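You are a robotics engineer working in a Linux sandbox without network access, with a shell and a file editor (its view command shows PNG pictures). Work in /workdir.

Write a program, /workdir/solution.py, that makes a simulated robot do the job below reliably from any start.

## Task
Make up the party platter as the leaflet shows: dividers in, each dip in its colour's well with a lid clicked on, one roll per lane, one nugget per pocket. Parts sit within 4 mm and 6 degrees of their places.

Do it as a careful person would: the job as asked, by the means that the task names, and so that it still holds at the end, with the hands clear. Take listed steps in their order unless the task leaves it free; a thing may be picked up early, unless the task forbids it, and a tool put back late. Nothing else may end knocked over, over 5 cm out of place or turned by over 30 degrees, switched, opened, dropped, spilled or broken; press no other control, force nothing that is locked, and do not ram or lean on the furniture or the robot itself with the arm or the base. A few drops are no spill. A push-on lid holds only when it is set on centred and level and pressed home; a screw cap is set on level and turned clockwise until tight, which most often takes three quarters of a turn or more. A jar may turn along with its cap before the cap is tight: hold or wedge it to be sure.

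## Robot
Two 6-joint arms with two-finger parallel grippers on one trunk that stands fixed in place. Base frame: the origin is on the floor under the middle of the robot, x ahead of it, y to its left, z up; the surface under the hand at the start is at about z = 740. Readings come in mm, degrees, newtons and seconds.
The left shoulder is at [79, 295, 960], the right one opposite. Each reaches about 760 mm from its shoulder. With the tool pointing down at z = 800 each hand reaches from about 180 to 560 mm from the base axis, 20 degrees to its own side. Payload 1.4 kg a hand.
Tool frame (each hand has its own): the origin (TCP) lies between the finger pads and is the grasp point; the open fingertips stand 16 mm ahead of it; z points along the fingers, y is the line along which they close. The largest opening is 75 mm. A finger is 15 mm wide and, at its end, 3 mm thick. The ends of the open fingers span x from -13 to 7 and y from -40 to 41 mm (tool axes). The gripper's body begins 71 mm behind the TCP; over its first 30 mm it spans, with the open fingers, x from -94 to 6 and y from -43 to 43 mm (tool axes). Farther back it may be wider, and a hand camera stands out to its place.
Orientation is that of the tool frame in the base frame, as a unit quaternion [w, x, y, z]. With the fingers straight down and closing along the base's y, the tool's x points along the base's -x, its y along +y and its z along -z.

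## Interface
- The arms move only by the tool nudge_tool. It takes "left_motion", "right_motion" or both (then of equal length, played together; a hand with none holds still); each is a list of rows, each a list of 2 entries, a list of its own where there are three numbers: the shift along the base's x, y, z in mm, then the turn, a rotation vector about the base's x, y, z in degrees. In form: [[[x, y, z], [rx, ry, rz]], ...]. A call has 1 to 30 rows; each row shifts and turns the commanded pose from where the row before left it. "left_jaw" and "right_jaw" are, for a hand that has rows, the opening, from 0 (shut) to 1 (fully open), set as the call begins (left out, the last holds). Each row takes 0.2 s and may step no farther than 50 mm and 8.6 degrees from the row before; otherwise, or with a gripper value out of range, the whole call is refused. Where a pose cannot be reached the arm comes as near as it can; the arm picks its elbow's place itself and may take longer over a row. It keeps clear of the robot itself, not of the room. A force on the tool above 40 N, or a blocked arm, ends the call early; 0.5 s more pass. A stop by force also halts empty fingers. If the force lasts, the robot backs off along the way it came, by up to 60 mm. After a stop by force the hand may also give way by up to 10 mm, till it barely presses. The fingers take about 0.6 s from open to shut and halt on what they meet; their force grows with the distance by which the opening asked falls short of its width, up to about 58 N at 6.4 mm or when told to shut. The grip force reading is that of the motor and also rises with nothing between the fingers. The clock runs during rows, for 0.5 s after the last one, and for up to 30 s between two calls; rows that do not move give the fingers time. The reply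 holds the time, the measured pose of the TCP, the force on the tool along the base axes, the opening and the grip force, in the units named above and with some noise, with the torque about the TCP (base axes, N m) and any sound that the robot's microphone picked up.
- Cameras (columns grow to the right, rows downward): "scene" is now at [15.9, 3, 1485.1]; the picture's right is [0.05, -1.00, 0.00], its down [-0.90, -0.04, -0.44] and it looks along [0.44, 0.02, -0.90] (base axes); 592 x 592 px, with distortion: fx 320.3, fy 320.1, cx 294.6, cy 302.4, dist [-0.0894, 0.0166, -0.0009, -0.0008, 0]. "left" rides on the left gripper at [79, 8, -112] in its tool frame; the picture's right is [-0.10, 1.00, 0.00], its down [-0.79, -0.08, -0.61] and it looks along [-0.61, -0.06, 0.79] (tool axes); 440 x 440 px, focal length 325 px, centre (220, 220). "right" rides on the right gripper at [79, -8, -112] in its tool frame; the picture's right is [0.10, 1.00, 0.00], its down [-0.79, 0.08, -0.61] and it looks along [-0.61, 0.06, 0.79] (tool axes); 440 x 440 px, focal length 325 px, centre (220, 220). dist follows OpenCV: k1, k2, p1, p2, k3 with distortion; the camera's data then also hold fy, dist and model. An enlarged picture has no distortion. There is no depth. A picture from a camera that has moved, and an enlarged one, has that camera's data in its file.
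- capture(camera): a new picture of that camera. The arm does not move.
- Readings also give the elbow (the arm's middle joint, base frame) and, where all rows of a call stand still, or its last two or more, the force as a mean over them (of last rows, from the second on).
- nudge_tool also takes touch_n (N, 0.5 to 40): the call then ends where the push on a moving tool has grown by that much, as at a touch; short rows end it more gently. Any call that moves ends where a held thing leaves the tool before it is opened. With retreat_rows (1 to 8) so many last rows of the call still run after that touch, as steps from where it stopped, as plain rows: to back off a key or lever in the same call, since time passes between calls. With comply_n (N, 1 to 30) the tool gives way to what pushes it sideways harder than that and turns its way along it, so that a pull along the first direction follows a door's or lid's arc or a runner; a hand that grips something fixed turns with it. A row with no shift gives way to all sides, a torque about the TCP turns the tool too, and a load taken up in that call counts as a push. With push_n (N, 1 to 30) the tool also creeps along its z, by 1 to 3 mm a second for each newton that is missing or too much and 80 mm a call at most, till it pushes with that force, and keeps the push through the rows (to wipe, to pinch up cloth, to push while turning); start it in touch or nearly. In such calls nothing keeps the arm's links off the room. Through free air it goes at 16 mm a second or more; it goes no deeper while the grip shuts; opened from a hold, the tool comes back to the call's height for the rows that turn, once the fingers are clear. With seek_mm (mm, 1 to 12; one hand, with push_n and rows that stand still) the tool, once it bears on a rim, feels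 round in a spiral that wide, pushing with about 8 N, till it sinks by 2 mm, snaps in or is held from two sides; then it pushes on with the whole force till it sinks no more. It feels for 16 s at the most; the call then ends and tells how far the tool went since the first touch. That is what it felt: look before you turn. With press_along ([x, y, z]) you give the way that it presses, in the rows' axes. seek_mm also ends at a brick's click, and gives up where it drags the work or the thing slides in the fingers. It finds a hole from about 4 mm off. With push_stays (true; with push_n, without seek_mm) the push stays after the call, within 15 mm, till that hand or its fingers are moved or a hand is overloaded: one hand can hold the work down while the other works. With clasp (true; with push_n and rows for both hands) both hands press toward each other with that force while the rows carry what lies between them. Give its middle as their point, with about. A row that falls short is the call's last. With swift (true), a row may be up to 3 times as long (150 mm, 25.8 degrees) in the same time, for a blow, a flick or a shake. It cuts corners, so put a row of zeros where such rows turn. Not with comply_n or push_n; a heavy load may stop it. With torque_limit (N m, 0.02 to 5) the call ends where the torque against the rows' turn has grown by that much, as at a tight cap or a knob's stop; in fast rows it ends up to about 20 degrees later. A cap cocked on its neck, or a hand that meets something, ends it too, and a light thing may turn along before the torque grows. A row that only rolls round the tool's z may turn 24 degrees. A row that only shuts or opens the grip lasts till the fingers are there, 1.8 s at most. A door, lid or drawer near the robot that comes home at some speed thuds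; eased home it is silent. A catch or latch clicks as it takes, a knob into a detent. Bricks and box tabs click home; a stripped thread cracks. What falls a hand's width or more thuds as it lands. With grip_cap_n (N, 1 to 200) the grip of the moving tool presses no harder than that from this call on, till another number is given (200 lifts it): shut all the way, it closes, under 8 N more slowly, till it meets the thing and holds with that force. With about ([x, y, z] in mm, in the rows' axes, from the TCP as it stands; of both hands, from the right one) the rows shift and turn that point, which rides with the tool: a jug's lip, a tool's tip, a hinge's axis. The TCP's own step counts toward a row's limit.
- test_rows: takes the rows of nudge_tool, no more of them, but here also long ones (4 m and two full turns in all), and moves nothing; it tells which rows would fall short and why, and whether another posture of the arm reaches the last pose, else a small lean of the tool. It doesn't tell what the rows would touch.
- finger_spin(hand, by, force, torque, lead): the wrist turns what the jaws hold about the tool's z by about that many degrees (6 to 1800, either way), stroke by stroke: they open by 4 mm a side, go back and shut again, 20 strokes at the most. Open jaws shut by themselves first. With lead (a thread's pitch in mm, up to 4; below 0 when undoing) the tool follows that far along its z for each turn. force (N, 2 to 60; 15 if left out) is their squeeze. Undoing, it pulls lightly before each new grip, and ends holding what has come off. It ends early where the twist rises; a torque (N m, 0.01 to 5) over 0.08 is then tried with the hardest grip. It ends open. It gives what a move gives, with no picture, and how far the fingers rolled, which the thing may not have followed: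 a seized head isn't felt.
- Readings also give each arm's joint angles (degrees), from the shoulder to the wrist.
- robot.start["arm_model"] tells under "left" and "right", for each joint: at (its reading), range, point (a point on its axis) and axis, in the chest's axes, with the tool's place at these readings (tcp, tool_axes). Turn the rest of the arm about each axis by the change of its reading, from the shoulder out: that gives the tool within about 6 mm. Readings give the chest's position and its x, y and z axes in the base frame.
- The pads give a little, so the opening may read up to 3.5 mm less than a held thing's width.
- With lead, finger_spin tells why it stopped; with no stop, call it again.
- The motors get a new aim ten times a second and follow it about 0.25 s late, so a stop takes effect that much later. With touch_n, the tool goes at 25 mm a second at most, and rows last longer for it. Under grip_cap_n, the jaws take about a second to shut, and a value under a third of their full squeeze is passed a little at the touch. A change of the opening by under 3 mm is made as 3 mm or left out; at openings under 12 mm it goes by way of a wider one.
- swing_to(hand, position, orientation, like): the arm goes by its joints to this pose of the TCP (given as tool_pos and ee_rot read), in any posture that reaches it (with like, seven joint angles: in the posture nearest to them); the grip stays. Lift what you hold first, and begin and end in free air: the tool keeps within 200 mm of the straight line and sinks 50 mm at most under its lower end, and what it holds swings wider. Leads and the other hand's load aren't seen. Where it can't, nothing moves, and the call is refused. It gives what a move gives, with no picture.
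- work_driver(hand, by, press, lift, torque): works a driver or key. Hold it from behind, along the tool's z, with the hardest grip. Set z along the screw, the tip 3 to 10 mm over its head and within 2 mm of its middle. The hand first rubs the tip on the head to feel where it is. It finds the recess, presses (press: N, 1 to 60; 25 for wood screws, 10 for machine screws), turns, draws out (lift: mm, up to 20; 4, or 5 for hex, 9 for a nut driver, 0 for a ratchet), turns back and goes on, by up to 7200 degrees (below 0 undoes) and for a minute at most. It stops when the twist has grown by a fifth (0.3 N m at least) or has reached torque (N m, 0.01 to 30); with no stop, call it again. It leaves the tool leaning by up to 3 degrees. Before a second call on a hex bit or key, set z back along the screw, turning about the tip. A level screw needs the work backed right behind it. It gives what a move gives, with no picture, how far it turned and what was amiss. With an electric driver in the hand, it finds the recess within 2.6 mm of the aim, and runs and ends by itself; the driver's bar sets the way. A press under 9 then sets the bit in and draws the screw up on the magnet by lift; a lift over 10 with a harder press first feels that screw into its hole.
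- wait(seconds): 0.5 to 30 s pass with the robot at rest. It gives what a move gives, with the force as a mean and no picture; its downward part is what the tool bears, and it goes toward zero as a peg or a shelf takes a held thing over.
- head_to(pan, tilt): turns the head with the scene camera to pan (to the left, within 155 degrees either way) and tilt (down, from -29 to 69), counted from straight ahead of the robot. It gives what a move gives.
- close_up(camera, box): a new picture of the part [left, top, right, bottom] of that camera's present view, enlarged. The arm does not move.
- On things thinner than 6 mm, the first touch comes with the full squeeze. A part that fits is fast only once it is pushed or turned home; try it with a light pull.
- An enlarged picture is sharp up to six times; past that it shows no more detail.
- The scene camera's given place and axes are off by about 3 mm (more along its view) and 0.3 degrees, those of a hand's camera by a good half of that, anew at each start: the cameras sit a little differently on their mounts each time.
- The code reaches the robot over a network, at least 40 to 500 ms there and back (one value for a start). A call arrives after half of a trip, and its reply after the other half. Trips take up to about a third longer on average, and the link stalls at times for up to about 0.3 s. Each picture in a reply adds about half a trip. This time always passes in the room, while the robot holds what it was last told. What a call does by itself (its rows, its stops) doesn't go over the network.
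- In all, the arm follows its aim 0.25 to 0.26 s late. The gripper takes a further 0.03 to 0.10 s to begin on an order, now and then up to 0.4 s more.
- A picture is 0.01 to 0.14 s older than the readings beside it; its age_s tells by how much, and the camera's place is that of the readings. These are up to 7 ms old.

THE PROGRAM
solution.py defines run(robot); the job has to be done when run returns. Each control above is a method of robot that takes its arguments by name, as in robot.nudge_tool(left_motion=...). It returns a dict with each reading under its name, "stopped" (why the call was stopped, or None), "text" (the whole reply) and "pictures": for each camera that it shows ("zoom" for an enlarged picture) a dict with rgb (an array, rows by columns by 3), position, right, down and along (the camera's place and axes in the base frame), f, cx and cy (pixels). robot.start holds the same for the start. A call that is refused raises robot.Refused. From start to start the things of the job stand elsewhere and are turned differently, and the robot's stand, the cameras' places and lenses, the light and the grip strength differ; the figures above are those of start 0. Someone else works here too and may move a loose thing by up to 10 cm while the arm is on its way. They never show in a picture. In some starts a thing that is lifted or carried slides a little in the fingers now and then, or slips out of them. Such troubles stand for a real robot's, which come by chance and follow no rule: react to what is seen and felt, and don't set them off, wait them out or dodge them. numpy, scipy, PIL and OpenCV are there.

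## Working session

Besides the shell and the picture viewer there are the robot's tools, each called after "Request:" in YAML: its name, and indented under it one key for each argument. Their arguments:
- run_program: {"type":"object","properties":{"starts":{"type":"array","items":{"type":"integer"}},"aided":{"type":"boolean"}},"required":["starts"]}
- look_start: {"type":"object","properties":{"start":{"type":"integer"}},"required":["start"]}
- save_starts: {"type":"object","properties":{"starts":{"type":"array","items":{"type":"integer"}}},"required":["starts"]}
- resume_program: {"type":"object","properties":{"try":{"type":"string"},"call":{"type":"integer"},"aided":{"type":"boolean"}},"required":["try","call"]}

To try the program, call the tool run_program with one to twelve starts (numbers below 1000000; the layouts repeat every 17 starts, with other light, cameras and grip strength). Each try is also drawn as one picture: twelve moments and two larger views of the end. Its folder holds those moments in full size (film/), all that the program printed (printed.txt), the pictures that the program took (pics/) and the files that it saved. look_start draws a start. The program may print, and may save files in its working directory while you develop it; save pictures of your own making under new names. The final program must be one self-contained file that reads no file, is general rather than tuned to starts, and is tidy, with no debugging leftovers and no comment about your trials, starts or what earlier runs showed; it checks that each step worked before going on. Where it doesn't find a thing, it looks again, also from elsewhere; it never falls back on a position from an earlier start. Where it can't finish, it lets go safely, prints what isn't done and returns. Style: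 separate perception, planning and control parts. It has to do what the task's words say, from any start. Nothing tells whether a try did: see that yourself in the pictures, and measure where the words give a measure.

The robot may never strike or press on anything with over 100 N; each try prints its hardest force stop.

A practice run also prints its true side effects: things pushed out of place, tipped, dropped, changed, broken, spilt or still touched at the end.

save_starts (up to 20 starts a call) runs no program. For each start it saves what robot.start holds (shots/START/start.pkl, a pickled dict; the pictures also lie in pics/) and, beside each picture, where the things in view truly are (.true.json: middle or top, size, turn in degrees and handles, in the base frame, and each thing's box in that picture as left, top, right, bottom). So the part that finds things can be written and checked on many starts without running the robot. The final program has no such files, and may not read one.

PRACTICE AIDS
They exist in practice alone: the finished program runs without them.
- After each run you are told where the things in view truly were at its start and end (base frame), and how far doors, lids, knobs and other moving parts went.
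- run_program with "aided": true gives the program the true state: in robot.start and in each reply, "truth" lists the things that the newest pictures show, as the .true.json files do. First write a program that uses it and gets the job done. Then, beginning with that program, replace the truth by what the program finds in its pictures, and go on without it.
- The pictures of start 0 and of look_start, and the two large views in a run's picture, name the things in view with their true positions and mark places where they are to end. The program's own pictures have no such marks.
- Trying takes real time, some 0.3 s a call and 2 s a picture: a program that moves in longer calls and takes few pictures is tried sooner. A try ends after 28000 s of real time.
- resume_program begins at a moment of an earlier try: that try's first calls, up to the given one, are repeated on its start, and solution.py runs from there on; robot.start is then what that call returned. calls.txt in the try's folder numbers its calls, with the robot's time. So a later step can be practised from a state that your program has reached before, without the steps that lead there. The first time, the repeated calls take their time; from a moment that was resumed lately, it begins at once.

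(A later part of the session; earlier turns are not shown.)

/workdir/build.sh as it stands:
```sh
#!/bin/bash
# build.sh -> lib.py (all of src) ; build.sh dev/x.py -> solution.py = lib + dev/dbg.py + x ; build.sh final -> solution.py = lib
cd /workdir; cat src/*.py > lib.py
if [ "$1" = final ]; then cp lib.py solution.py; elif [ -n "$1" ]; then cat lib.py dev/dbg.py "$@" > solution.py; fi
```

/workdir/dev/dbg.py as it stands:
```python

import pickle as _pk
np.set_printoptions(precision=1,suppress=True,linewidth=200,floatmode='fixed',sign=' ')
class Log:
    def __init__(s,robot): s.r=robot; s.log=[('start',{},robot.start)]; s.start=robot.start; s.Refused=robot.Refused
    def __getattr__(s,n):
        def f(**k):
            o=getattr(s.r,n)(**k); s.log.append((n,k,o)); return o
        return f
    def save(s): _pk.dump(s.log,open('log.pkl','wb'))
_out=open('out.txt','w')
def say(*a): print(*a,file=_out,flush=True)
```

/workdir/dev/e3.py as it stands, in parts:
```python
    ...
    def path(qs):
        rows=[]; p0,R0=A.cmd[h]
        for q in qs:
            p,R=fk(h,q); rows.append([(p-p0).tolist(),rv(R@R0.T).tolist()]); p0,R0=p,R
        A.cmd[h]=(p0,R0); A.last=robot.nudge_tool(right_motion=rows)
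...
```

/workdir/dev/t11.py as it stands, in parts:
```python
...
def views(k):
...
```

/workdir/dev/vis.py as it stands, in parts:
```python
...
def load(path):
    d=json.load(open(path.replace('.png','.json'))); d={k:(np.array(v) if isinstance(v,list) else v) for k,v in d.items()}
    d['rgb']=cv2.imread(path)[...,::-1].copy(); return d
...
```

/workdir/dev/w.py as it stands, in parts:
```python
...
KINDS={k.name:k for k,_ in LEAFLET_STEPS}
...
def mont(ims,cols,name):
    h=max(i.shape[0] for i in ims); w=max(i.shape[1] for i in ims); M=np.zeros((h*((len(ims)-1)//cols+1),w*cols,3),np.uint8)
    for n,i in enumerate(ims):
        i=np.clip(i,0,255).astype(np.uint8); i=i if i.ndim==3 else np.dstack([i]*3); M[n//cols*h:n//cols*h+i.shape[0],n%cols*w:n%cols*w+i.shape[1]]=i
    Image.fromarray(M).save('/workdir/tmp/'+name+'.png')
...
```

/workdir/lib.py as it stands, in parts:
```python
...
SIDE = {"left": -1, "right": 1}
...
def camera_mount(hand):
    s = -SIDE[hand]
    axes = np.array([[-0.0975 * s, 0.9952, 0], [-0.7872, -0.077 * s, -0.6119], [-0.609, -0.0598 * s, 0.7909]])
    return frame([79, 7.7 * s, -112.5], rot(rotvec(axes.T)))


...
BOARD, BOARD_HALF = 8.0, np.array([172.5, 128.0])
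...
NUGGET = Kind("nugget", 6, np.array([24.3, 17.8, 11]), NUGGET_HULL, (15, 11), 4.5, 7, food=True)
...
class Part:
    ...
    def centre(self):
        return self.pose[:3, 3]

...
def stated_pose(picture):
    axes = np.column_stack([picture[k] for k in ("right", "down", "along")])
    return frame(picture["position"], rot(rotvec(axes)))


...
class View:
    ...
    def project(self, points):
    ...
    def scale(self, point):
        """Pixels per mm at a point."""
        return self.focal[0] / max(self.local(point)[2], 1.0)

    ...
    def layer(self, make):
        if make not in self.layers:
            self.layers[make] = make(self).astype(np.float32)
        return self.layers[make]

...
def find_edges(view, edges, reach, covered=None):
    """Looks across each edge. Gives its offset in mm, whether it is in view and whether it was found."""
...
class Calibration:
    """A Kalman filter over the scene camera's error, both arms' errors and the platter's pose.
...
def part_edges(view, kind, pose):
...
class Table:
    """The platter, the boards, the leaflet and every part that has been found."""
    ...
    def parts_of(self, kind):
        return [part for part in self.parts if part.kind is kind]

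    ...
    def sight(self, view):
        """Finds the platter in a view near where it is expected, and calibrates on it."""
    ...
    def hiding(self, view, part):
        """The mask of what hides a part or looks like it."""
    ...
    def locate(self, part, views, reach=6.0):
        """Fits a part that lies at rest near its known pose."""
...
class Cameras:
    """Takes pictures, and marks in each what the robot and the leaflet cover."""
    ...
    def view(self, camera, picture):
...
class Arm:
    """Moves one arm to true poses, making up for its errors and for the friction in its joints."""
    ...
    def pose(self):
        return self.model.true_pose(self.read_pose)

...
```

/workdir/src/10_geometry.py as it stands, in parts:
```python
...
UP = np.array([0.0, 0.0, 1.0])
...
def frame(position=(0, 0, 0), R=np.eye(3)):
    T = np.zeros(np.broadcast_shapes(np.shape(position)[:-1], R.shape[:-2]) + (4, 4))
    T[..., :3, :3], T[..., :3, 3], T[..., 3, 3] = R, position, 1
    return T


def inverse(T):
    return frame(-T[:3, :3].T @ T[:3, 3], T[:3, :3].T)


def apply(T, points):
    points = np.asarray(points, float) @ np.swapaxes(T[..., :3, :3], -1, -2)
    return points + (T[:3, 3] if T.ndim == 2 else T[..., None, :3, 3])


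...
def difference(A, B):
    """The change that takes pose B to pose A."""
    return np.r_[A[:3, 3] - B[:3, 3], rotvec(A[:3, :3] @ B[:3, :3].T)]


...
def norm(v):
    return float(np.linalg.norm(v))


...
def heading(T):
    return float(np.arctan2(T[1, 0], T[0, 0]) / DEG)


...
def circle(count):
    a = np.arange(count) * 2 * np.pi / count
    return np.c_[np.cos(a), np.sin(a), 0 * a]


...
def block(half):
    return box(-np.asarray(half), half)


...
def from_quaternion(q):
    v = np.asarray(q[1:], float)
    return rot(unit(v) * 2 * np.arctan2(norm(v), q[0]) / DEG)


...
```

```bash
cd /workdir && ls runs/015_start8 && cut -c1-210 runs/015_start8/out.txt | head -150
```

```text
calls.txt
dev.pkl
film
film.png
log.pkl
out.txt
pics
printed.txt
solution.py
#29 survey [2, 3, 3, 6, 6]
ready [2, 3, 3, 6, 6] platter [400.3  33.5  -0.1] offsets [ 4.0  0.3  0.9] [ 1.8 -0.1 -1.2]
#29 t59 MOVE r divider(394,-388)->(400,75) c0.0 y0 t15 l0 a-1 g4/19/14
  seen [-1.8  2.4  0.0  0.0 -0.5  0.5] (32, 32)
  down #39 8 miss [-0.9 -0.1 -0.8 -0.0  0.2 -0.0] lag [-0.3  0.1 -1.5]
  shut 3.1 53.7
  held #44 [ 0.0 -0.0  0.2 -0.1  0.2  0.0] ('divider', 14, 15) platter (193, 193) gap 3.1
  down #62 18 miss [ 4.4  3.5 10.3  0.2 -1.4  0.1] lag [-20.4 -13.9 -37.6]
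  held #65 [ 1.2  0.7  0.7  0.1  0.2 -0.2] ('divider', 14, 15) platter (187, 187) gap 3.2
  down #73 8 miss [ 4.5  1.5 10.0  0.6 -1.2 -0.1] lag [ -5.3  -1.4 -21.1]
  held #76 [ 1.0  0.4 -0.4 -0.1 -0.2 -0.0] ('divider', 14, 16) platter (202, 202) gap 3.2
  down #89 13 miss [ 4.0  2.6 10.0  0.4 -1.4 -0.2] lag [ -7.2  -3.9 -21.7]
  held #92 [ 0.6 -0.1  0.5 -0.3  0.0 -0.4] ('divider', 15, 16) platter (196, 196) gap 3.2
  down #110 18 miss [ 4.5  3.4  9.8  0.7 -1.4 -0.1] lag [ -5.3  -3.1 -16.5]
#111 SETBACK the divider does not go in (32, 32)
  held #113 [-0.1 -0.5  0.5 -0.2 -0.2 -0.2] ('divider', 20, 22) platter (196, 196) gap 3.2
  down #121 8 miss [ 3.2 -0.9  8.3  0.0 -0.6  0.0] lag [ -5.4   1.6 -21.6]
  held #123 [ 1.4  1.0  1.0  0.2  3.1  0.1] ('divider', 21, 22) platter (196, 196) gap 3.1
  down #141 18 miss [ 2.3 -0.4  4.2 -0.1 -0.4  0.1] lag [-0.7  0.6 -6.3]
  held #143 [ 1.1 -0.8  0.8 -0.1  2.1 -0.1] ('divider', 25, 25) platter (196, 196) gap 3.1
  down #151 8 miss [ 3.3 -0.3  5.2 -0.2 -0.8 -0.2] lag [ -5.1   1.9 -16.2]
  held #153 [-0.6  0.5  0.1  0.3  0.2  0.5] ('divider', 18, 18) platter (196, 196) gap 3.1
  down #171 18 miss [ 3.9 -1.0  5.9 -0.2 -0.7  0.2] lag [-3.4  3.1 -9.5]
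#172 SETBACK the divider does not go in (32, 32)
  held #174 [-0.5 -0.3  0.4 -0.0 -0.1 -0.0] ('divider', 19, 19) platter (196, 196) gap 3.1
  down #192 18 miss [-0.3 -0.4 -0.2 -0.1  0.1 -0.1] lag [ 1.6  1.5 -1.5]
#198 survey [2, 3, 3, 6, 6]
#198 t280 MOVE r divider(379,-342)->(400,75) c0.4 y0 t25 l0 a-2 g4/19/14
  seen [ 7.6  2.3  0.0  0.0 -0.4  0.2] (34, 34)
  down #208 8 miss [ 0.4  0.7 -0.1  0.0 -0.2  0.1] lag [ 0.4  1.2 -1.8]
  shut 3.1 47.2
  held #213 [-0.5 -0.4  0.8 -0.0  0.1  0.1] ('divider', 9, 10) platter (157, 157) gap 3.1
  down #231 18 miss [ 5.0  3.6  9.7  0.4 -1.4 -0.1] lag [-20.2 -13.0 -37.7]
  held #234 [ 1.1  0.9  0.4 -0.1  0.1 -0.0] ('divider', 9, 9) platter (155, 155) gap 3.1
  down #247 13 miss [ 4.9  4.2  9.9  0.7 -1.3 -0.1] lag [ -7.9  -5.8 -20.1]
  held #250 [ 0.3  0.1  0.7  0.1  0.1 -0.0] ('divider', 9, 9) platter (156, 156) gap 3.1
  down #263 13 miss [ 3.9  1.3  8.8  0.4 -1.1 -0.3] lag [ -4.2   0.2 -17.9]
  held #266 [ 0.1  0.4  0.7 -0.0  0.1 -0.1] ('divider', 10, 10) platter (156, 156) gap 3.1
  down #279 13 miss [ 3.8  1.0  7.8  0.2 -0.9 -0.2] lag [ -4.8   0.7 -14.3]
#280 SETBACK the divider does not go in (34, 34)
  held #282 [-0.1 -0.9  0.4 -0.4 -0.5 -0.8] ('divider', 21, 21) platter (156, 156) gap 3.1
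  down #290 8 miss [ 3.9 -0.7  7.0 -0.4 -1.0 -0.1] lag [ -4.8   4.6 -15.6]
  held #292 [-0.8  0.9 -0.0  0.5  0.4  0.5] ('divider', 16, 16) platter (156, 156) gap 3.1
  down #300 8 miss [ 8.9 -1.0  5.5 -0.2 -2.5 -0.1] lag [ -9.7   5.3 -10.3]
  held #302 [-0.1 -0.1  0.2 -0.0 -0.0 -0.0] ('divider', 16, 16) platter (156, 156) gap 3.1
  down #310 8 miss [ 3.7 -1.1  7.6 -0.2 -0.8  0.1] lag [ -4.6   5.1 -11.3]
  held #312 [-0.3  0.1  0.0  0.1  0.1  0.0] ('divider', 16, 16) platter (156, 156) gap 3.1
  down #325 13 miss [-0.1  0.1  0.1 -0.1 -0.1 -0.0] lag [ 2.9  4.1 -0.3]
#331 survey [2, 3, 3, 6, 6]
#331 t453 MOVE r divider(394,-389)->(400,75) c0.2 y0 t20 l0 a-2 g4/19/14
  seen [-1.8  3.5  0.0 -0.0 -0.3  0.5] (32, 32)
  down #341 8 miss [-0.4 -0.2  0.2 -0.0  0.2 -0.1] lag [ 1.3  6.1 -2.1]
  shut 3.1 54.4
  held #346 [-0.5 -1.1  0.8  0.1  0.0  0.1] ('divider', 9, 11) platter (178, 179) gap 3.1
  down #354 8 miss [ 9.2  2.2  9.1 -0.1 -2.6 -0.7] lag [-17.0   2.4 -39.5]
  held #357 [ 0.1  0.2  0.3  0.0  0.1 -0.0] ('divider', 9, 11) platter (174, 174) gap 3.1
  down #365 8 miss [ 5.3  1.3  9.8  0.3 -1.8 -0.3] lag [ -8.5   1.2 -23.1]
  held #368 [ 0.4  0.3  0.2  0.1  0.2 -0.0] ('divider', 12, 13) platter (174, 174) gap 3.1
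  down #386 18 miss [ 4.6  1.5  9.7  0.1 -1.3 -0.5] lag [ -7.0   2.3 -21.2]
  held #389 [ 0.7  0.6 -0.0 -0.0 -0.0 -0.0] ('divider', 12, 13) platter (179, 180) gap 3.1
  down #397 8 miss [ 2.4  3.0 10.1  0.3 -1.2 -0.2] lag [ -6.9  -0.5 -19.8]
#398 SETBACK the divider does not go in (32, 32)
  held #400 [-0.3  0.6  0.1 -0.2 -0.4 -1.0] ('divider', 20, 21) platter (179, 180) gap 3.1
  down #418 18 miss [ 3.0 -0.1  8.8 -0.2 -0.7 -0.1] lag [ -3.4   4.8 -21.3]
  held #420 [-0.4 -0.1  0.5  0.3  0.2  0.4] ('divider', 18, 18) platter (179, 180) gap 3.1
  down #438 18 miss [ 1.9 -0.4  5.7 -0.0 -0.1  0.0] lag [ -0.3   3.9 -10.7]
  held #440 [-0.2  0.0  0.3  0.2  0.1  0.3] ('divider', 16, 16) platter (179, 180) gap 3.1
  down #458 18 miss [ 0.4  0.3  1.6 -0.3 -0.6  0.4] lag [ 2.0  4.5 -2.7]
#464 survey [2, 3, 3, 6, 6]
#464 t632 MOVE r divider(392,-389)->(400,75) c0.1 y0 t10 l0 a-1 g4/19/14
  seen [-1.0  3.5  0.0  0.0 -0.4  0.5] (33, 33)
  down #474 8 miss [-0.8 -0.0 -0.1 -0.1 -0.1 -0.0] lag [ 1.1  5.2 -1.5]
  shut 3.1 53.8
  held #479 [-1.3 -0.2 -0.6  0.2  0.5 -0.2] ('divider', 19, 20) platter (204, 205) gap 3.1
  down #497 18 miss [-0.1 -0.3  0.8  0.1  0.0  0.3] lag [ 3.2  6.1 -1.8]
#501 look right [ 402.3   78.9  767.2] True
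  put #502 (64, 64) [ 0.5  0.4 -2.6] [ 2.6  0.2]
#502 t687 MOVE r divider(390,-343)->(400,-9) c0.1 y0 t10 l0 a-1 g4/19/14
  seen [-1.1  0.7  0.0 -0.0 -0.9  0.4] (33, 33)
  down #512 8 miss [ 1.0 -0.6  0.2  0.0  0.1 -0.0] lag [ 0.8  3.3 -2.5]
  shut 3.1 54.2
  held #517 [-2.9 -0.6  0.4  0.2 -0.2  0.1] ('divider', 19, 19) platter (271, 271) gap 3.1
  down #525 8 miss [-0.6  0.3  0.7  0.0 -0.1  0.1] lag [ 2.2  4.4 -1.8]
#529 look right [399.5  -8.9 765.6] True
  put #530 (64, 64) [ 0.1  0.7 -2.6] [ 2.6  0.3]
#530 t34 MOVE l divider(400,-8)->(400,-9) c0.1 y0 t10 l0 a-1 g4/19/14
  seen [-0.0 -0.1  2.6  0.0 -0.3  0.1] (30, 30)
  down #541 8 miss [ 0.9 -0.5  1.8  0.0 -0.2  0.0] lag [-1.0  0.5 -4.4]
  shut 3.1 53.7
  held #546 [ 0.5 -0.6 -0.5 -0.0 -0.0  0.0] ('divider', 17, 18) platter (217, 217) gap 3.1
  down #559 13 miss [ 0.3  0.4  0.7  0.1  0.1 -0.1] lag [ 0.2 -1.2 -2.9]
#563 look left [400.3  -8.8 765.7] True
  put #564 (56, 57) [ 0.9  0.1 -1.5] [ 1.7  0.1]
#564 t733 MOVE r dip(289,-189)->(478,32) c0.3 y-75 t-5 l0 a0 g50/66/60
  seen [-0.2  0.7 -0.5  0.4  0.7  0.1] (54, 60)
  down #574 7 miss [-0.6 -0.2  0.3 -0.3  0.1 -0.1] lag [ 1.5  4.1 -1.9]
  shut 49.8 9.7
  held #578 [-2.3  0.9 -1.2 -0.6  0.9  0.1] ('dip', 52, 54) platter (176, 184) gap 49.8
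  down #585 7 miss [-0.8  0.8  0.3 -0.0 -0.2  0.2] lag [ 1.7  5.5  0.9]
  put #588 (57, 60) [-1.3 -0.3  1.1] [ 1.8  2.1]
#588 t819 MOVE r dip(479,-190)->(400,33) c0.0 y0 t0 l0 a0 g51/66/60
  seen [ 1.6  1.1  0.3 -1.0 -0.6  0.0] (60, 60)
  down #597 7 miss [-0.1  0.6 -0.7  0.3  0.1 -0.2] lag [ 1.5  3.7 -2.7]
  shut 49.8 10.5
  held #601 [ 0.9 -0.4 -0.5  0.6  2.4  0.0] ('dip', 30, 39) platter (171, 180) gap 49.8
  down #618 17 miss [ 0.6  0.2  1.3  0.1 -0.1 -0.2] lag [ 0.6  3.7 -2.7]
  put #621 (42, 60) [ 1.3  0.4  0.9] [ 1.6  2.4]
#621 t866 MOVE r dip(383,-188)->(322,33) c0.0 y0 t0 l0 a0 g51/66/60
  seen [ 2.4 -0.8  0.2  0.8 -0.7 -0.0] (59, 60)
  down #630 7 miss [-1.4 -0.6 -1.7 -0.4  0.4 -0.0] lag [ 2.0  3.4 -1.8]
  shut 49.8 10.3
  held #634 [ 0.7  0.0 -0.8  0.3  2.5  0.1] ('dip', 38, 40) platter (156, 160) gap 49.8
  down #641 7 miss [ 1.2 -0.4  1.0  0.1 -0.1 -0.2] lag [ 0.6  6.4 -2.6]
  put #644 (51, 60) [ 1.0  0.5  0.7] [ 1.3  1.5]
#644 t898 MOVE r lid(289,-275)->(478,33) c0.5 y120 t0 l0 a0 g56/72/62
  seen [-0.5 -1.4  0.3 -0.5 -0.0  0.0] (119, 120)
  down #653 6 miss [ 1.9  0.4 -0.0  0.1 -0.3 -0.1] lag [ 1.1  3.5 -1.4]
  shut 56.4 11.1
  held #657 [ 0.5  0.3 -0.7 -1.4 -0.4  0.2] ('lid', 73, 101) platter (112, 118) gap 56.4
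  down #663 6 miss [ 0.4  0.5  5.2 -0.2  0.1 -0.0] lag [ -1.2   4.4 -12.5]
  held #665 [ 0.0  0.3  0.3 -0.4  0.4  0.2] ('lid', 69, 101) platter (103, 113) gap 56.6
  down #671 6 miss [-0.5 -0.9  0.7  0.1  0.1  0.1] lag [ 2.8  5.5  0.1]
  put #674 (118, 120) [-0.3 -0.4  0.3] [ 0.6  0.5]
  down #682 6 miss [ 0.1 -0.1 -0.0 -0.0  0.1  0.0] lag [-0.6 -0.8 -2.9]
  push 14 False [ 0.1 -1.8 -4.6] [4.8, -1.5, 11.6]
  reply #684 {'heard': 'snap'}
  push 22 False [ 0.4 -0.0 -3.5] [-1.8, 3.4, 18.4]
  push 30 False [ 1.1 -1.1 -2.4] [0.7, 2.4, 28.2]
  down #700 11 miss [-0.9  0.1 -0.9  0.1 -0.0 -0.1] lag [ 0.4 -1.5  3.4]
  push 14 False [-0.3 -1.0 -4.2] [8.0, -3.3, 10.1]
  push 22 False [ 0.2 -0.2 -2.7] [0.9, 1.4, 19.1]
  push 30 False [ 0.4 -0.2 -2.3] [-4.3, 5.3, 27.0]
  down #718 11 miss [-0.9  0.6 -1.7 -0.1  0.3  0.1] lag [ 1.5 -1.5  0.9]
  push 14 False [ 2.2 -3.0 -3.3] [7.1, -2.5, 10.8]
  push 22 False [-0.1 -0.2 -2.6] [-1.4, 2.4, 17.8]
  push 30 False [ 0.2 -0.2 -2.9] [-7.2, 6.2, 28.2]
  down #731 6 miss [-0.8  1.0 -1.4 -0.0 -0.0  0.0] lag [ 1.2 -1.5  1.5]
  push 14 False [ 0.1 -1.2 -3.9] [-3.5, 3.1, 8.1]
  push 22 False [ 0.5 -0.3 -3.1] [-2.6, 4.3, 20.0]
  push 30 False [ 0.4 -0.7 -2.0] [-6.7, 6.1, 27.8]
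  down #744 6 miss [-1.1  0.7 -1.6 -0.0 -0.0  0.0] lag [ 0.9 -1.5  2.7]
  push 14 False [-0.8 -0.5 -3.7] [-3.1, 2.4, 8.6]
  push 22 False [ 0.4 -0.3 -2.6] [-1.7, 2.8, 19.1]
  push 30 False [ 0.5 -0.3 -2.4] [-6.8, 6.6, 26.8]
#748 t951 MOVE r lid(383,-277)->(400,33) c0.0 y0 t0 l0 a0 g57/72/66
  seen [ 1.5  3.4 -0.0  0.2 -0.1  0.0] (120, 120)
  down #759 6 miss [-0.4 -0.4  0.1  0.0  0.3  0.0] lag [ 2.1  4.4 -3.1]
  shut 57.1 8.2
  held #763 [-0.7  1.0 -0.8  0.3 -1.1 -0.1] ('lid', 65, 78) platter (131, 139) gap 57.1
  down #769 6 miss [-0.2  0.4 -0.5  0.0 -0.1 -0.0] lag [ 0.7  3.8  0.2]
```

```bash
cd /workdir && cut -c1-210 runs/015_start8/out.txt | tail -60; cat dev/w.py dev/v1.py
```

```text
  down #1626 6 miss [-0.2  0.2 -0.7  0.1  0.1  0.1] lag [-1.5  0.5 -1.9]
  put #1629 (52, 69) [ 1.0  1.2  1.1] [ 1.9  3.8]
#1629 t2484 MOVE l nugget(634,298)->(322,-46) c4.4 y-165 t-10 l-7 a0 g37/52/46
#1631 SETBACK the nugget is not where it was (36, 68)
#1635 survey [2, 3, 3, 6, 6]
#1635 t2444 MOVE r nugget(323,-103)->(322,-104) c1.9 y180 t-10 l0 a0 g35/45/45
  seen [ 0.3  1.1  0.5 -0.1  0.6  0.4] (47, 69)
  down #1644 7 miss [ 1.1  1.6  0.9  0.3 -0.4  0.0] lag [ 0.1  1.0 -4.7]
  shut 34.2 6.5
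  held #1648 [ 2.9  1.3 -1.8 -0.8 -2.8  6.0] ('nugget', 40, 48) platter (67, 70) gap 34.2
  down #1654 6 miss [-0.1  0.2  3.2 -0.1  0.2  0.1] lag [ 1.6  1.4 -6.0]
  put #1657 (51, 69) [ 1.4 -0.1  0.7] [ 1.6  1.9]
#1657 t2528 MOVE r nugget(403,-47)->(400,-46) c2.2 y180 t-10 l0 a0 g35/45/41
  seen [-1.9  2.6  0.7 -0.2 -0.7  3.5] (52, 70)
#1659 t2495 MOVE l nugget(401,-44)->(400,-46) c4.2 y15 t-10 l0 a0 g36/46/46
  seen [ 0.3 -2.4 -0.3 -0.4  1.8  2.1] (52, 69)
  down #1670 7 miss [-0.6 -0.5  0.9 -0.1 -0.1 -0.1] lag [-0.6  0.4 -2.9]
  shut 36.7 4.6
  held #1674 [ 0.3  0.8 -1.5  1.6 -2.1  3.2] ('nugget', 43, 50) platter (101, 119) gap 36.7
  down #1685 11 miss [ 0.4 -1.1  2.5 -0.1 -0.1  0.2] lag [-2.0  1.9 -3.2]
  put #1688 (50, 69) [ 1.7 -1.5  0.5] [ 2.3  4.6]
#1688 t2582 MOVE l nugget(402,-47)->(400,-46) c3.0 y180 t0 l0 a0 g35/45/45
  seen [-0.1  1.6  0.4  0.5 -3.9 -2.6] (50, 69)
  down #1698 7 miss [-0.9 -0.0  1.1  0.2 -0.1 -0.0] lag [-1.5  1.0 -3.8]
  shut 34.5 3.9
  held #1702 [ 1.9  1.8 -0.2 -0.7  3.1  2.9] ('nugget', 37, 38) platter (111, 118) gap 34.5
  down #1708 6 miss [ 0.7 -0.8  0.7 -0.0 -0.0 -0.2] lag [-2.5  0.5 -2.8]
  put #1711 (48, 69) [ 3.1 -0.3  0.7] [ 3.1  4.3]
#1711 t2618 MOVE l nugget(632,296)->(322,-46) c4.0 y180 t10 l-7 a0 g36/51/41
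#1713 SETBACK the nugget is not where it was (4, 49)
#1717 survey [2, 3, 3, 6, 6]
#1717 t2629 MOVE l nugget(402,-46)->(400,-46) c3.4 y180 t0 l0 a0 g35/45/45
  seen [  0.6  -1.8   0.5  -1.1  -0.1 -10.5] (49, 69)
  down #1726 7 miss [-0.1 -0.4  1.6  0.1  0.0 -0.0] lag [-2.7  0.4 -4.1]
  shut 34.3 5.0
  held #1730 [ 2.2  1.1 -0.7 -0.3  4.1 -3.1] ('nugget', 33, 36) platter (113, 121) gap 34.3
  down #1736 6 miss [ 1.3 -0.6  1.3 -0.2 -0.0 -0.0] lag [-5.4  0.7 -3.4]
  put #1739 (52, 69) [ 4.0  0.4  0.8] [ 4.1  3.3]
#1739 t2663 MOVE l nugget(404,-45)->(400,-46) c2.7 y180 t0 l0 a0 g35/45/45
  seen [ 0.1 -1.6 -0.1 -0.8 -0.2 -5.3] (53, 69)
  down #1750 8 miss [-0.0 -0.0  0.5  0.2  0.2 -0.3] lag [-3.6  0.5 -1.3]
  shut 33.8 7.6
  held #1754 [ 2.7  0.7 -1.3 -0.7  4.0 -4.1] ('nugget', 35, 36) platter (113, 117) gap 33.8
  down #1760 6 miss [-0.9  0.0  0.2  0.1  0.0  0.0] lag [-3.2 -0.3  0.2]
  put #1763 (49, 69) [ 2.4  1.6  0.8] [ 3.0  3.4]
#1763 t2694 MOVE l nugget(632,296)->(322,-46) c4.0 y-165 t0 l-7 a0 g37/52/46
#1765 SETBACK the nugget is not where it was (10, 49)
#1769 survey [2, 3, 3, 6, 6]
#1769 t2704 MOVE l nugget(632,296)->(322,-46) c3.7 y-165 t0 l-7 a0 g37/52/46
  seen [ 3.8  0.6  0.1 -0.0  0.7  0.2] (52, 53)
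  down #1778 7 miss [-2.2 -1.1 -2.4  0.0  0.7 -0.4] lag [-3.1  0.7  0.4]
  shut 34.5 7.7
#1780 SETBACK the left arm was stopped: stopped in row 11 (left hand): the force on the tool passed its limit at 40 N (the readings are from after the stop); the commanded pose is now the measured one (52, 53)
#1780 SETBACK the left arm does not reach (52, 53)
#1780 SETBACK the left arm does not reach (52, 53)
#1780 SETBACK the left arm does not reach (52, 53)
#1780 SETBACK the left arm does not reach (52, 53)
END #1780 t 2726.8 [('d', 0.4, 0.3), ('d', 0.2, 0.4), ('d', 1.8, 2.1), ('d', 1.6, 2.4), ('d', 1.3, 1.5), ('l', 1.6, 0.3), ('l', 1.5, 0.3), ('l', 1.4, 0.3), ('r', 2.6, 0.9), ('r', 1.5, 2.2), ('r', 2.2, 1.4), ('r
platter [400.7  31.8  -0.0]
real 1117 s
import sys; sys.path[:0]=['dev','.']
from lib import *; import pickle,time
from PIL import Image
np.set_printoptions(precision=1,suppress=True,linewidth=200,floatmode='fixed',sign=' ')
KINDS={k.name:k for k,_ in LEAFLET_STEPS}
def world(k):
    st,boards,leaflet,parts,hues=pickle.load(open('/workdir/tmp/W.pkl','rb'))[k]
    c=Calibration(); c.state=st.copy(); T=Table(c); T.boards,T.leaflet=boards,leaflet
    T.parts=[Part(KINDS[n],p,h) for n,p,h in parts]
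    for p,h in zip(T.places,hues): p.hue=h
    return T
def plan_view(T,s=0.45,label=''):
    im=np.full((int(720*s),int(1200*s),3),235,np.uint8)
    def px(P): P=np.asarray(P); return np.c_[(600-P[:,1])*s,(820-P[:,0])*s].astype(np.float32)
    def poly(P,c,f=True):
        h=cv2.convexHull(px(P)).round().astype(np.int32)
        cv2.fillPoly(im,[h],c) if f else cv2.polylines(im,[h],True,c,1)
    for b in T.boards: poly(apply(b,block([*BOARD_HALF,0])),(215,200,190))
    poly(apply(T.leaflet,LEAFLET),(255,255,255)); poly(box(PLATE_LOW,PLATE_HIGH),(90,90,90))
    poly(apply(T.platter,block([*PLATTER_HALF,0])),(40,40,40))
    for pl in T.places: poly(apply(T.goal(pl),pl.kind.hull),(120,120,120),False)
    for p in T.parts: poly(p.corners,{'divider':(0,140,0),'dip':(200,0,80),'lid':(90,160,255),'roll':(200,130,30),'nugget':(150,80,0)}[p.kind.name])
    cv2.putText(im,label,(5,20),0,0.7,(0,0,0),2)
    return im
def mont(ims,cols,name):
    h=max(i.shape[0] for i in ims); w=max(i.shape[1] for i in ims); M=np.zeros((h*((len(ims)-1)//cols+1),w*cols,3),np.uint8)
    for n,i in enumerate(ims):
        i=np.clip(i,0,255).astype(np.uint8); i=i if i.ndim==3 else np.dstack([i]*3); M[n//cols*h:n//cols*h+i.shape[0],n%cols*w:n%cols*w+i.shape[1]]=i
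    Image.fromarray(M).save('/workdir/tmp/'+name+'.png')
if __name__=='__main__':
    mont([plan_view(world(k),0.4,str(k)) for k in range(17)],4,'worlds')
import sys; sys.path[:0]=['dev']
from t11 import *
def crop(T,v,p,r=42,size=260,reach=1.2):
    u=v.project(p.centre); s=v.scale(p.centre)*r; k=size/(2*s)
    M=np.array([[k,0,size/2-k*(u[0]-.5)],[0,k,size/2-k*(u[1]-.5)]]); im=cv2.warpAffine(v.rgb,M,(size,size),flags=cv2.INTER_CUBIC).clip(0,255).astype(np.uint8).copy()
    mask=T.hiding(v,p.kind,p.centre,p)
    for e in part_edges(v,p.kind,p.pose):
        o,vis,f=find_edges(v,e,reach,mask); uv=(v.project(e.points)-u)*k+size/2
        for a,b,c,d in zip(uv,o,vis,f): cv2.circle(im,tuple(int(x) for x in a),1,(0,255,0) if d and abs(b)<.7 else (255,0,0) if c else (0,0,255),-1)
    return im
if __name__=='__main__':
    ims=[]
    for k in (0,11,2):
        T,V=table(k)
        for v in (V[2],V[4]):
            ims+=[crop(T,v,p) for p in T.parts_of(CUP)+T.parts_of(LID)]
    mont(ims,6,'a')
```

```bash
cd /workdir && ./build.sh && cat > dev/r.py <<'EOF'
import sys; sys.path[:0]=['/workdir/dev','/workdir']
from w import *
class FakeRobot:
    def __init__(s,start): s.start=start
class Run:
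    def __init__(s,name):
        import glob; d=glob.glob('/workdir/runs/%s*'%name)[0]; s.dir=d
        s.log=pickle.load(open(d+'/log.pkl','rb')); s.dev=pickle.load(open(d+'/dev.pkl','rb')); s.views={v[0]:v for v in s.dev['views']}
    def at(s,n):
        _,cam,st,cov,parts,replies=s.views[n]
        c=Calibration(); c.state=st.copy(); c.covariance=cov.copy(); T=Table(c); T.boards,T.leaflet,T.clips,hues=s.dev['world']
        T.parts=[Part(KINDS[k],p,h) for k,p,h in parts]
        for p,h in zip(T.places,hues): p.hue=h
        arms={h:Arm(FakeRobot(replies[h]),h,c) for h in SIDE}
        pics=s.log[n][2]['pictures']; pic=pics['zoom'] if 'zoom' in pics else pics[cam]
        return T,Cameras(None,arms,T).view(cam,pic),arms
def crop(v,centre,edges,mask=None,r=42,size=300,reach=1.2,img=None,gain=1):
    u=v.project(centre); s=v.scale(centre)*r; k=size/(2*s)
    img=v.rgb if img is None else img
    M=np.array([[k,0,size/2-k*(u[0]-.5)],[0,k,size/2-k*(u[1]-.5)]]); im=(cv2.warpAffine(img.astype(np.float32),M,(size,size),flags=cv2.INTER_CUBIC)*gain).clip(0,255).astype(np.uint8).copy()
    if im.ndim==2: im=np.dstack([im]*3).copy()
    for e in edges:
        if not len(e.points): continue
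        o,vis,f=find_edges(v,e,reach,mask); uv=(v.project(e.points)-u)*k+size/2
        for a,b,c,d in zip(uv,o,vis,f): cv2.circle(im,tuple(int(x) for x in a),1,(0,255,0) if d and abs(b)<.9 else (255,0,0) if c else (0,0,255),-1)
    return im
def nearest(T,xy,kind=None): return min([p for p in T.parts if kind in(None,p.kind)],key=lambda p:norm(p.centre[:2]-xy))
EOF
cat > dev/a1.py <<'EOF'
from r import *
R=Run('015'); ims=[]
for n,xy in ((1629,(400,-46)),(1657,(323,-103)),(1688,(400,-46)),(1711,(400,-46)),(1763,(400,-46)),(1713,(632,296))):
    T,v,arms=R.at(n); T.sight(v); p=nearest(T,xy,NUGGET); f=T.locate(p,[v]); print(n,f.matched,f.visible,f.pose[:3,3],heading(f.pose))
    e=part_edges(v,NUGGET,f.pose)
    ims+=[crop(v,f.pose[:3,3],e,T.hiding(v,p),gain=1.5),crop(v,f.pose[:3,3],[],img=v.layer(browning)*300)]
mont(ims,4,'a')
EOF
python3 dev/a1.py
```

```text
1629 52 69 [401.7 -45.1 758.1] -178.57152741610574
1657 51 69 [ 324.1 -104.3  757.7] 178.27857495092428
1688 50 69 [402.4 -47.8 757.5] -175.65709969606053
1711 48 69 [403.7 -46.5 757.7] -176.25954939957631
1763 49 69 [403.0 -44.7 757.8] -177.9698857409825
1713 4 51 [ 634.6  296.7  751.0] 83.78777123292204
```

View /workdir/tmp/a.png

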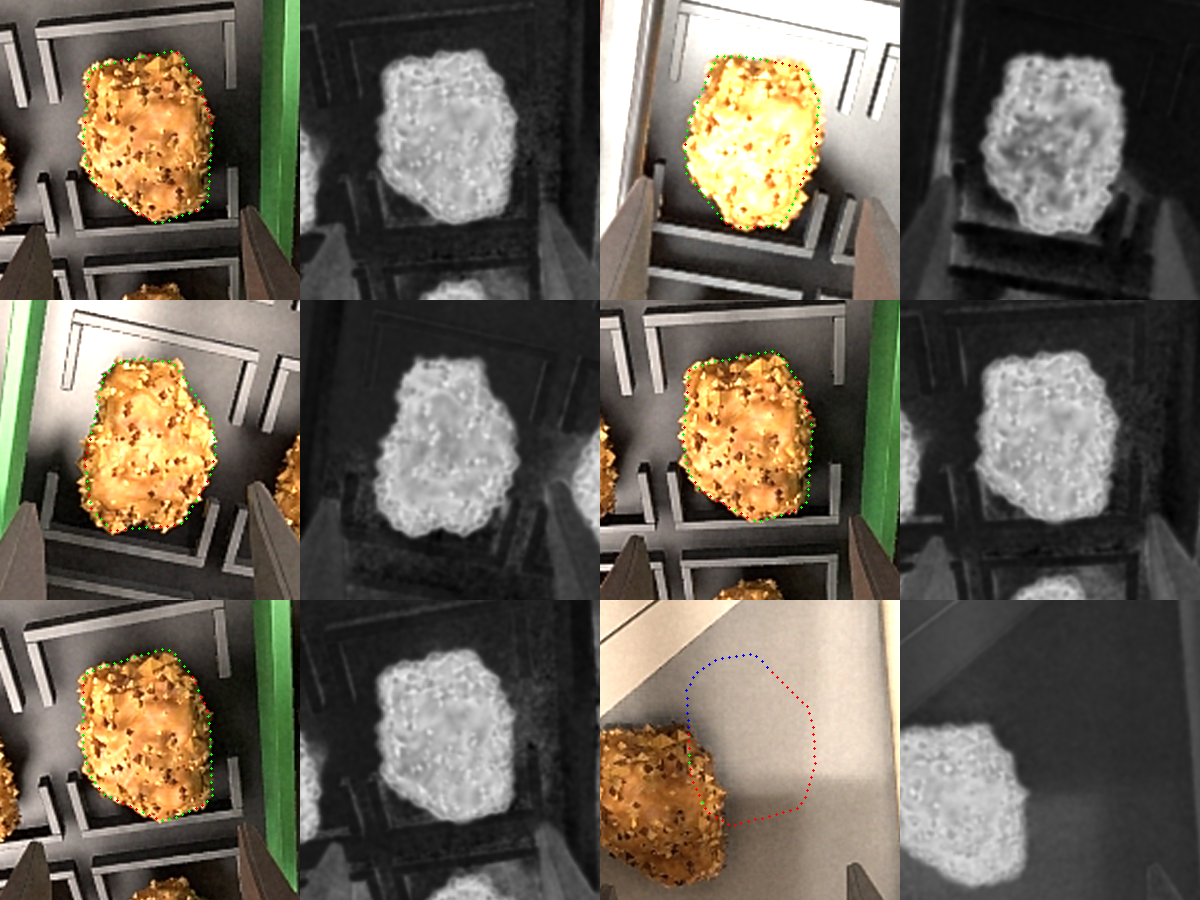

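```bash
cd /workdir && cat > dev/a2.py <<'EOF'
from r import *
R=Run('015')
for n in list(range(1630,1632))+list(range(1711,1714))+list(range(1763,1766))+list(range(1769,1781)):
    c,k,o=R.log[n]
    print(n,c,len(k.get('left_motion',[])),o.get('left_tool_pos'),o.get('left_joint angles'),o.get('left_contact_force'),o.get('left_finger_gap'),o['stopped'])
print(R.log[1780][2]['text'][:1500]); print(np.array(R.log[1780][1]['left_motion']).reshape(-1,6))
ims=[]
for n in (1631,1713,1765,1771):
    T,v,arms=R.at(n); im=v.rgb.copy(); im[v.covered>0]*=0.6
    for p in T.parts_of(NUGGET): cv2.polylines(im,[cv2.convexHull(v.project(p.corners).astype(np.int32))],True,(0,255,0),1)
    for b in T.boards: cv2.polylines(im,[v.project(apply(b,block([*BOARD_HALF,0])[[0,2,6,4]]+UP*8)).astype(np.int32)],True,(0,0,255),1)
    ims.append(im); print(n,T.calibration.state[6:18],arms['left'].pose[:3,3], nearest(T,(632,296)).centre)
print(T.leaflet[:3,3],heading(T.leaflet))
mont(ims,2,'a')
EOF
python3 dev/a2.py; tail -5 runs/015_start8/printed.txt
```

```text
1630 nudge_tool 21 [624.7, 303.0, 836.3] [-7.6, 65.3, 0.0, 40.5, 62.0, 80.0, 89.2] [-12.9, -3.1, -1.1] 51.9 None
1631 capture 0 None None None None None
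1711 capture 0 None None None None None
1712 nudge_tool 21 [631.6, 296.6, 833.2] [-1.6, 70.9, 0.0, 26.9, 68.3, 98.1, 79.5] [-10.7, -1.1, -1.2] 51.5 None
1713 capture 0 None None None None None
1763 capture 0 None None None None None
1764 nudge_tool 21 [631.4, 298.0, 836.9] [-4.2, 66.8, 0.0, 35.4, 64.9, 89.9, 92.1] [-13.2, -0.4, -0.8] 51.9 None
1765 capture 0 None None None None None
1769 close_up 0 None None None None None
1770 nudge_tool 23 [630.4, 297.3, 832.6] [-4.2, 67.0, 0.0, 35.9, 64.5, 89.9, 91.7] [-12.1, -1.0, -1.0] 51.9 None
1771 capture 0 None None None None None
1772 nudge_tool 7 [642.1, 298.9, 806.7] [-4.3, 75.3, 0.0, 25.2, 67.0, 89.9, 92.0] [-9.8, -1.3, -0.3] 51.9 None
1773 nudge_tool 6 [630.1, 297.8, 791.4] [-4.2, 72.5, 0.0, 34.0, 63.2, 89.9, 92.4] [6.9, 0.1, -0.5] 51.9 None
1774 nudge_tool 2 [630.6, 297.1, 787.8] [-4.0, 72.1, 0.0, 35.6, 61.7, 90.3, 92.4] [-14.0, 0.5, 0.3] 51.9 None
1775 nudge_tool 2 [635.6, 298.6, 791.9] [-4.2, 72.7, 0.0, 33.7, 62.0, 90.2, 92.4] [5.7, 0.9, 1.2] 51.9 None
1776 nudge_tool 4 [633.3, 298.2, 786.0] [-4.2, 72.8, 0.0, 34.8, 61.4, 90.3, 92.4] [1.0, 0.1, 0.8] 51.9 None
1777 nudge_tool 3 [636.7, 299.6, 781.1] [-4.3, 74.0, 0.0, 33.4, 61.1, 90.2, 92.4] [-11.0, -1.3, 0.4] 51.9 None
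1778 nudge_tool 3 [633.5, 297.4, 771.6] [-4.0, 75.2, 0.0, 33.1, 61.2, 90.3, 92.1] [6.4, 1.4, -1.3] 51.9 None
1779 nudge_tool 6 [633.6, 298.2, 770.1] [-4.1, 75.7, 0.0, 32.3, 61.7, 90.2, 92.1] [-2.4, -0.1, 1.2] 34.5 None
1780 nudge_tool 12 [606.7, 297.0, 785.4] [-4.2, 74.7, 0.0, 29.9, 71.4, 90.3, 92.1] [12.6, 1.1, -1.6] 34.5 stopped in row 11 (left hand): the force on the tool passed its limit at 40 N (the readings are from after the stop); the commanded pose is now the measured one
t: 2726.8
left_tool_pos: [606.7, 297.0, 785.4]
left_ee_rot: [-0.027, 0.744, -0.667, 0.023]
left_contact_force: [12.6, 1.1, -1.6]
left_ft_torque: [0.01, 0.06, -0.02]
left_finger_gap: 34.5
left_finger_force: 8.1
left_joint angles: [-4.2, 74.7, 0.0, 29.9, 71.4, 90.3, 92.1]
left_elbow: [334.0, 319.9, 1029.2]
right_tool_pos: [252.5, -478.8, 1047.7]
right_ee_rot: [0.154, 0.354, 0.92, -0.059]
right_contact_force: [0.3, 0.3, 0.4]
right_ft_torque: [0.04, 0.02, 0.03]
right_finger_gap: 45.1
right_finger_force: 0.0
right_joint angles: [-42.9, -8.1, 0.0, 96.2, 72.8, 89.8, -0.8]
right_elbow: [48.0, -288.2, 1220.9]
left joints allow a turn about the tool's z of: [0.0, -20.0]
chest position: [0.1, -0.1, 960.0]
chest axes: [[1.0, 0.0, 0.0], [0.0, 1.0, 0.0], [0.0, 0.0, 1.0]]
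head pan, tilt: [5.4, 61.5]
stops so far: 1, the hardest at 40 N
stopped in row 11 (left hand): the force on the tool passed its limit at 40 N (the readings are from after the stop); the commanded pose is now the measured one
[[ 3.4  0.1  1.6 -0.1  0.2 -0.2]
 [-0.7 -0.1  5.4 -0.0  0.0 -0.0]
 [-0.6 -0.1  5.5  0.0 -0.0 -0.0]
 [-0.3 -0.1  5.9  0.0 -0.1 -0.0]
 [ 0.1 -0.0  6.5  0.0 -0.2 -0.0]
 [-0.1 -0.1  6.3  0.0 -0.2 -0.0]
 [-0.5 -0.1  5.7  0.0 -0.1 -0.0]
 [-0.7 -0.1  5.5  0.0 -0.0 -0.0]
 [-0.7 -0.1  5.4 -0.0 -0.0 -0.0]
 [-0.7 -0.1  5.4 -0.0  0.0 -0.0]
 [-0.8 -0.1  5.4 -0.0  0.0 -0.0]
 [-0.8 -0.1  5.4 -0.0  0.0 -0.0]]
1631 [ 0.2  0.7 -0.5  3.9  0.3  1.0 -0.1  0.4 -1.1  2.0  1.3 -1.2] [ 624.9  300.7  825.8] [ 634.1  298.5  751.2]
1713 [ 0.2  0.7 -0.5  3.9  0.3  1.0 -0.1  0.5 -0.9  2.2  1.2 -1.0] [ 630.4  296.0  822.7] [ 632.6  296.6  751.0]
1765 [ 0.2  0.7 -0.6  4.1  0.3  1.0 -0.1  0.5 -0.7  2.2  1.2 -0.8] [ 630.6  296.7  826.4] [ 632.5  296.7  751.0]
1771 [ 0.2  0.7 -0.6  4.1  0.3  1.0 -0.1  0.5 -0.7  2.2  1.2 -0.8] [ 629.6  296.1  822.2] [ 632.3  296.8  751.0]
[ 589.3   36.1  740.0] 0.0
Giving up: the left arm does not reach
Not done: lid 1
Not done: lid 2
Not done: lid 3
Not done: nugget 6
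```

View /workdir/tmp/a.png

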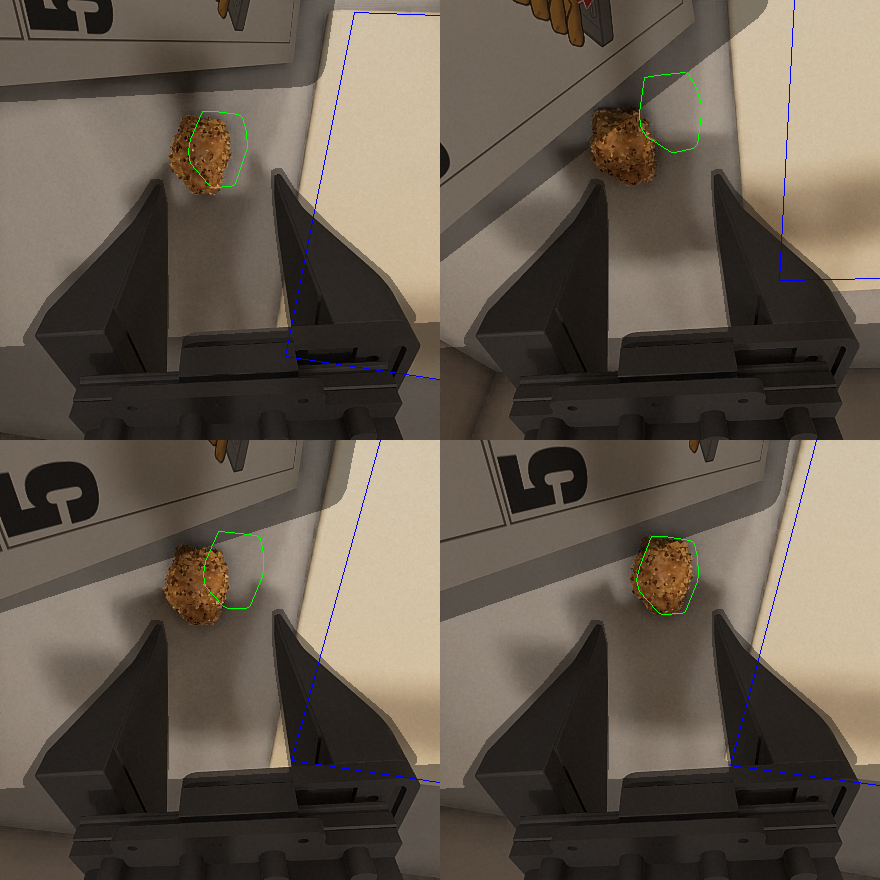

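```bash
cd /workdir && cat > dev/a3.py <<'EOF'
from r import *
R=Run('015'); out=[]
last={}
for n,(c,k,o) in enumerate(R.log):
    for h in SIDE:
        if h+'_tool_pos' in o: last[h]=o
    if c=='capture' and k['camera']!='scene':
        h=k['camera']; p=o['pictures'][h]; r=last[h]
        T=frame(r[h+'_tool_pos'],from_quaternion(r[h+'_ee_rot']))
        d=difference(stated_pose(p)@inverse(camera_mount(h)),T)
        out.append((n,h,d,p.get('age_s'),r[h+'_joint angles']))
print(R.log[1713][2].keys(), R.log[1713][2]['pictures']['left'].keys(), R.log[1713][2]['text'])
for n,h,d,a,q in out:
    if norm(d[:3])>0.9: print(n,h,d,a,q)
print(len(out))
EOF
python3 dev/a3.py
```

```text
dict_keys(['stopped', 'text', 'taken', 'pictures']) dict_keys(['position', 'right', 'down', 'along', 'f', 'cx', 'cy', 'age_s', 'rgb']) taken
123 right [ 0.8  0.7 -0.2  0.0  0.0  0.1] 0.054 [-15.0, 18.0, 0.0, 116.9, 28.6, 87.0, -13.1]
282 right [ 0.3 -0.9 -0.3  0.0 -0.1 -0.1] 0.051 [-9.1, 6.3, 0.0, 133.5, 13.1, 86.3, -7.5]
545 left [-0.8 -0.4  0.6 -0.1 -0.0 -0.0] 0.052 [42.1, 44.5, 0.0, 73.2, 50.8, 95.8, 41.0]
563 left [-0.5 -0.6  0.5 -0.1 -0.0 -0.1] 0.047 [41.4, 38.0, 0.0, 65.6, 72.5, 89.1, -29.2]
942 left [-0.6 -0.5  0.4 -0.0 -0.0 -0.0] 0.05 [25.8, 51.0, 0.0, 66.0, 59.0, 88.9, -64.8]
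1033 left [-0.9  0.2  0.2  0.0  0.0 -0.0] 0.043 [20.6, 21.8, 0.0, 115.1, 39.6, 88.9, 109.4]
1046 left [-1.3  0.6 -0.8  0.0  0.1  0.0] 0.03 [-5.4, 65.0, 0.0, 40.9, 69.5, 99.7, -96.5]
1085 left [-0.6 -0.7  0.2  0.0  0.0 -0.1] 0.027 [31.7, 24.1, 0.0, 109.9, 42.7, 78.6, -60.4]
1177 left [ 0.1 -0.0  1.1  0.0 -0.1  0.0] 0.025 [-2.4, 51.1, 0.0, 64.2, 56.1, 99.0, 78.7]
1189 left [-0.8 -0.3  0.3 -0.0  0.0 -0.1] 0.028 [50.1, 70.0, 0.0, 27.7, 71.5, 96.7, 48.2]
1268 left [-0.6 -0.7  0.2  0.0  0.0 -0.1] 0.052 [52.6, 57.3, 0.0, 53.6, 53.1, 104.6, 49.6]
1296 left [-1.1  0.8 -1.3  0.2  0.1 -0.2] 0.051 [53.8, 59.9, 0.0, 49.0, 66.7, 88.6, 52.5]
1553 left [-0.8 -0.4  0.5 -0.0  0.1 -0.0] 0.053 [52.0, 61.3, 0.0, 43.4, 60.3, 103.8, 51.2]
1631 left [-2.5 -0.8 -1.7 -0.1  0.5 -0.1] 0.055 [-7.6, 65.3, 0.0, 40.5, 62.0, 80.0, 89.2]
1674 left [-1.0 -0.8  0.2  0.0  0.1 -0.1] 0.035 [55.0, 43.6, 0.0, 81.0, 47.3, 98.6, -111.6]
1688 left [-0.8 -0.4  0.3 -0.0  0.0  0.0] 0.043 [55.6, 42.3, 0.0, 84.2, 43.2, 100.0, -107.8]
1711 left [-0.8 -0.5  0.1 -0.0 -0.0 -0.1] 0.056 [43.2, 58.6, 0.0, 50.7, 64.1, 90.5, 44.9]
1713 left [-0.1  0.1  1.3  0.1 -0.2  0.1] 0.032 [-1.6, 70.9, 0.0, 26.9, 68.3, 98.1, 79.5]
1739 left [-0.8 -0.3  0.7  0.0  0.0 -0.2] 0.05 [43.9, 59.8, 0.0, 48.4, 64.5, 91.4, 39.5]
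1754 left [-0.3 -0.5  0.7 -0.0 -0.0 -0.0] 0.048 [42.7, 65.0, 0.0, 39.3, 72.1, 88.6, 41.6]
1765 left [-0.7 -0.1  1.2 -0.0 -0.0 -0.0] 0.032 [-4.2, 66.8, 0.0, 35.4, 64.9, 89.9, 92.1]
1771 left [-1.7 -0.1 -1.1 -0.0  0.3 -0.1] 0.04 [-4.2, 67.0, 0.0, 35.9, 64.5, 89.9, 91.7]
162
```

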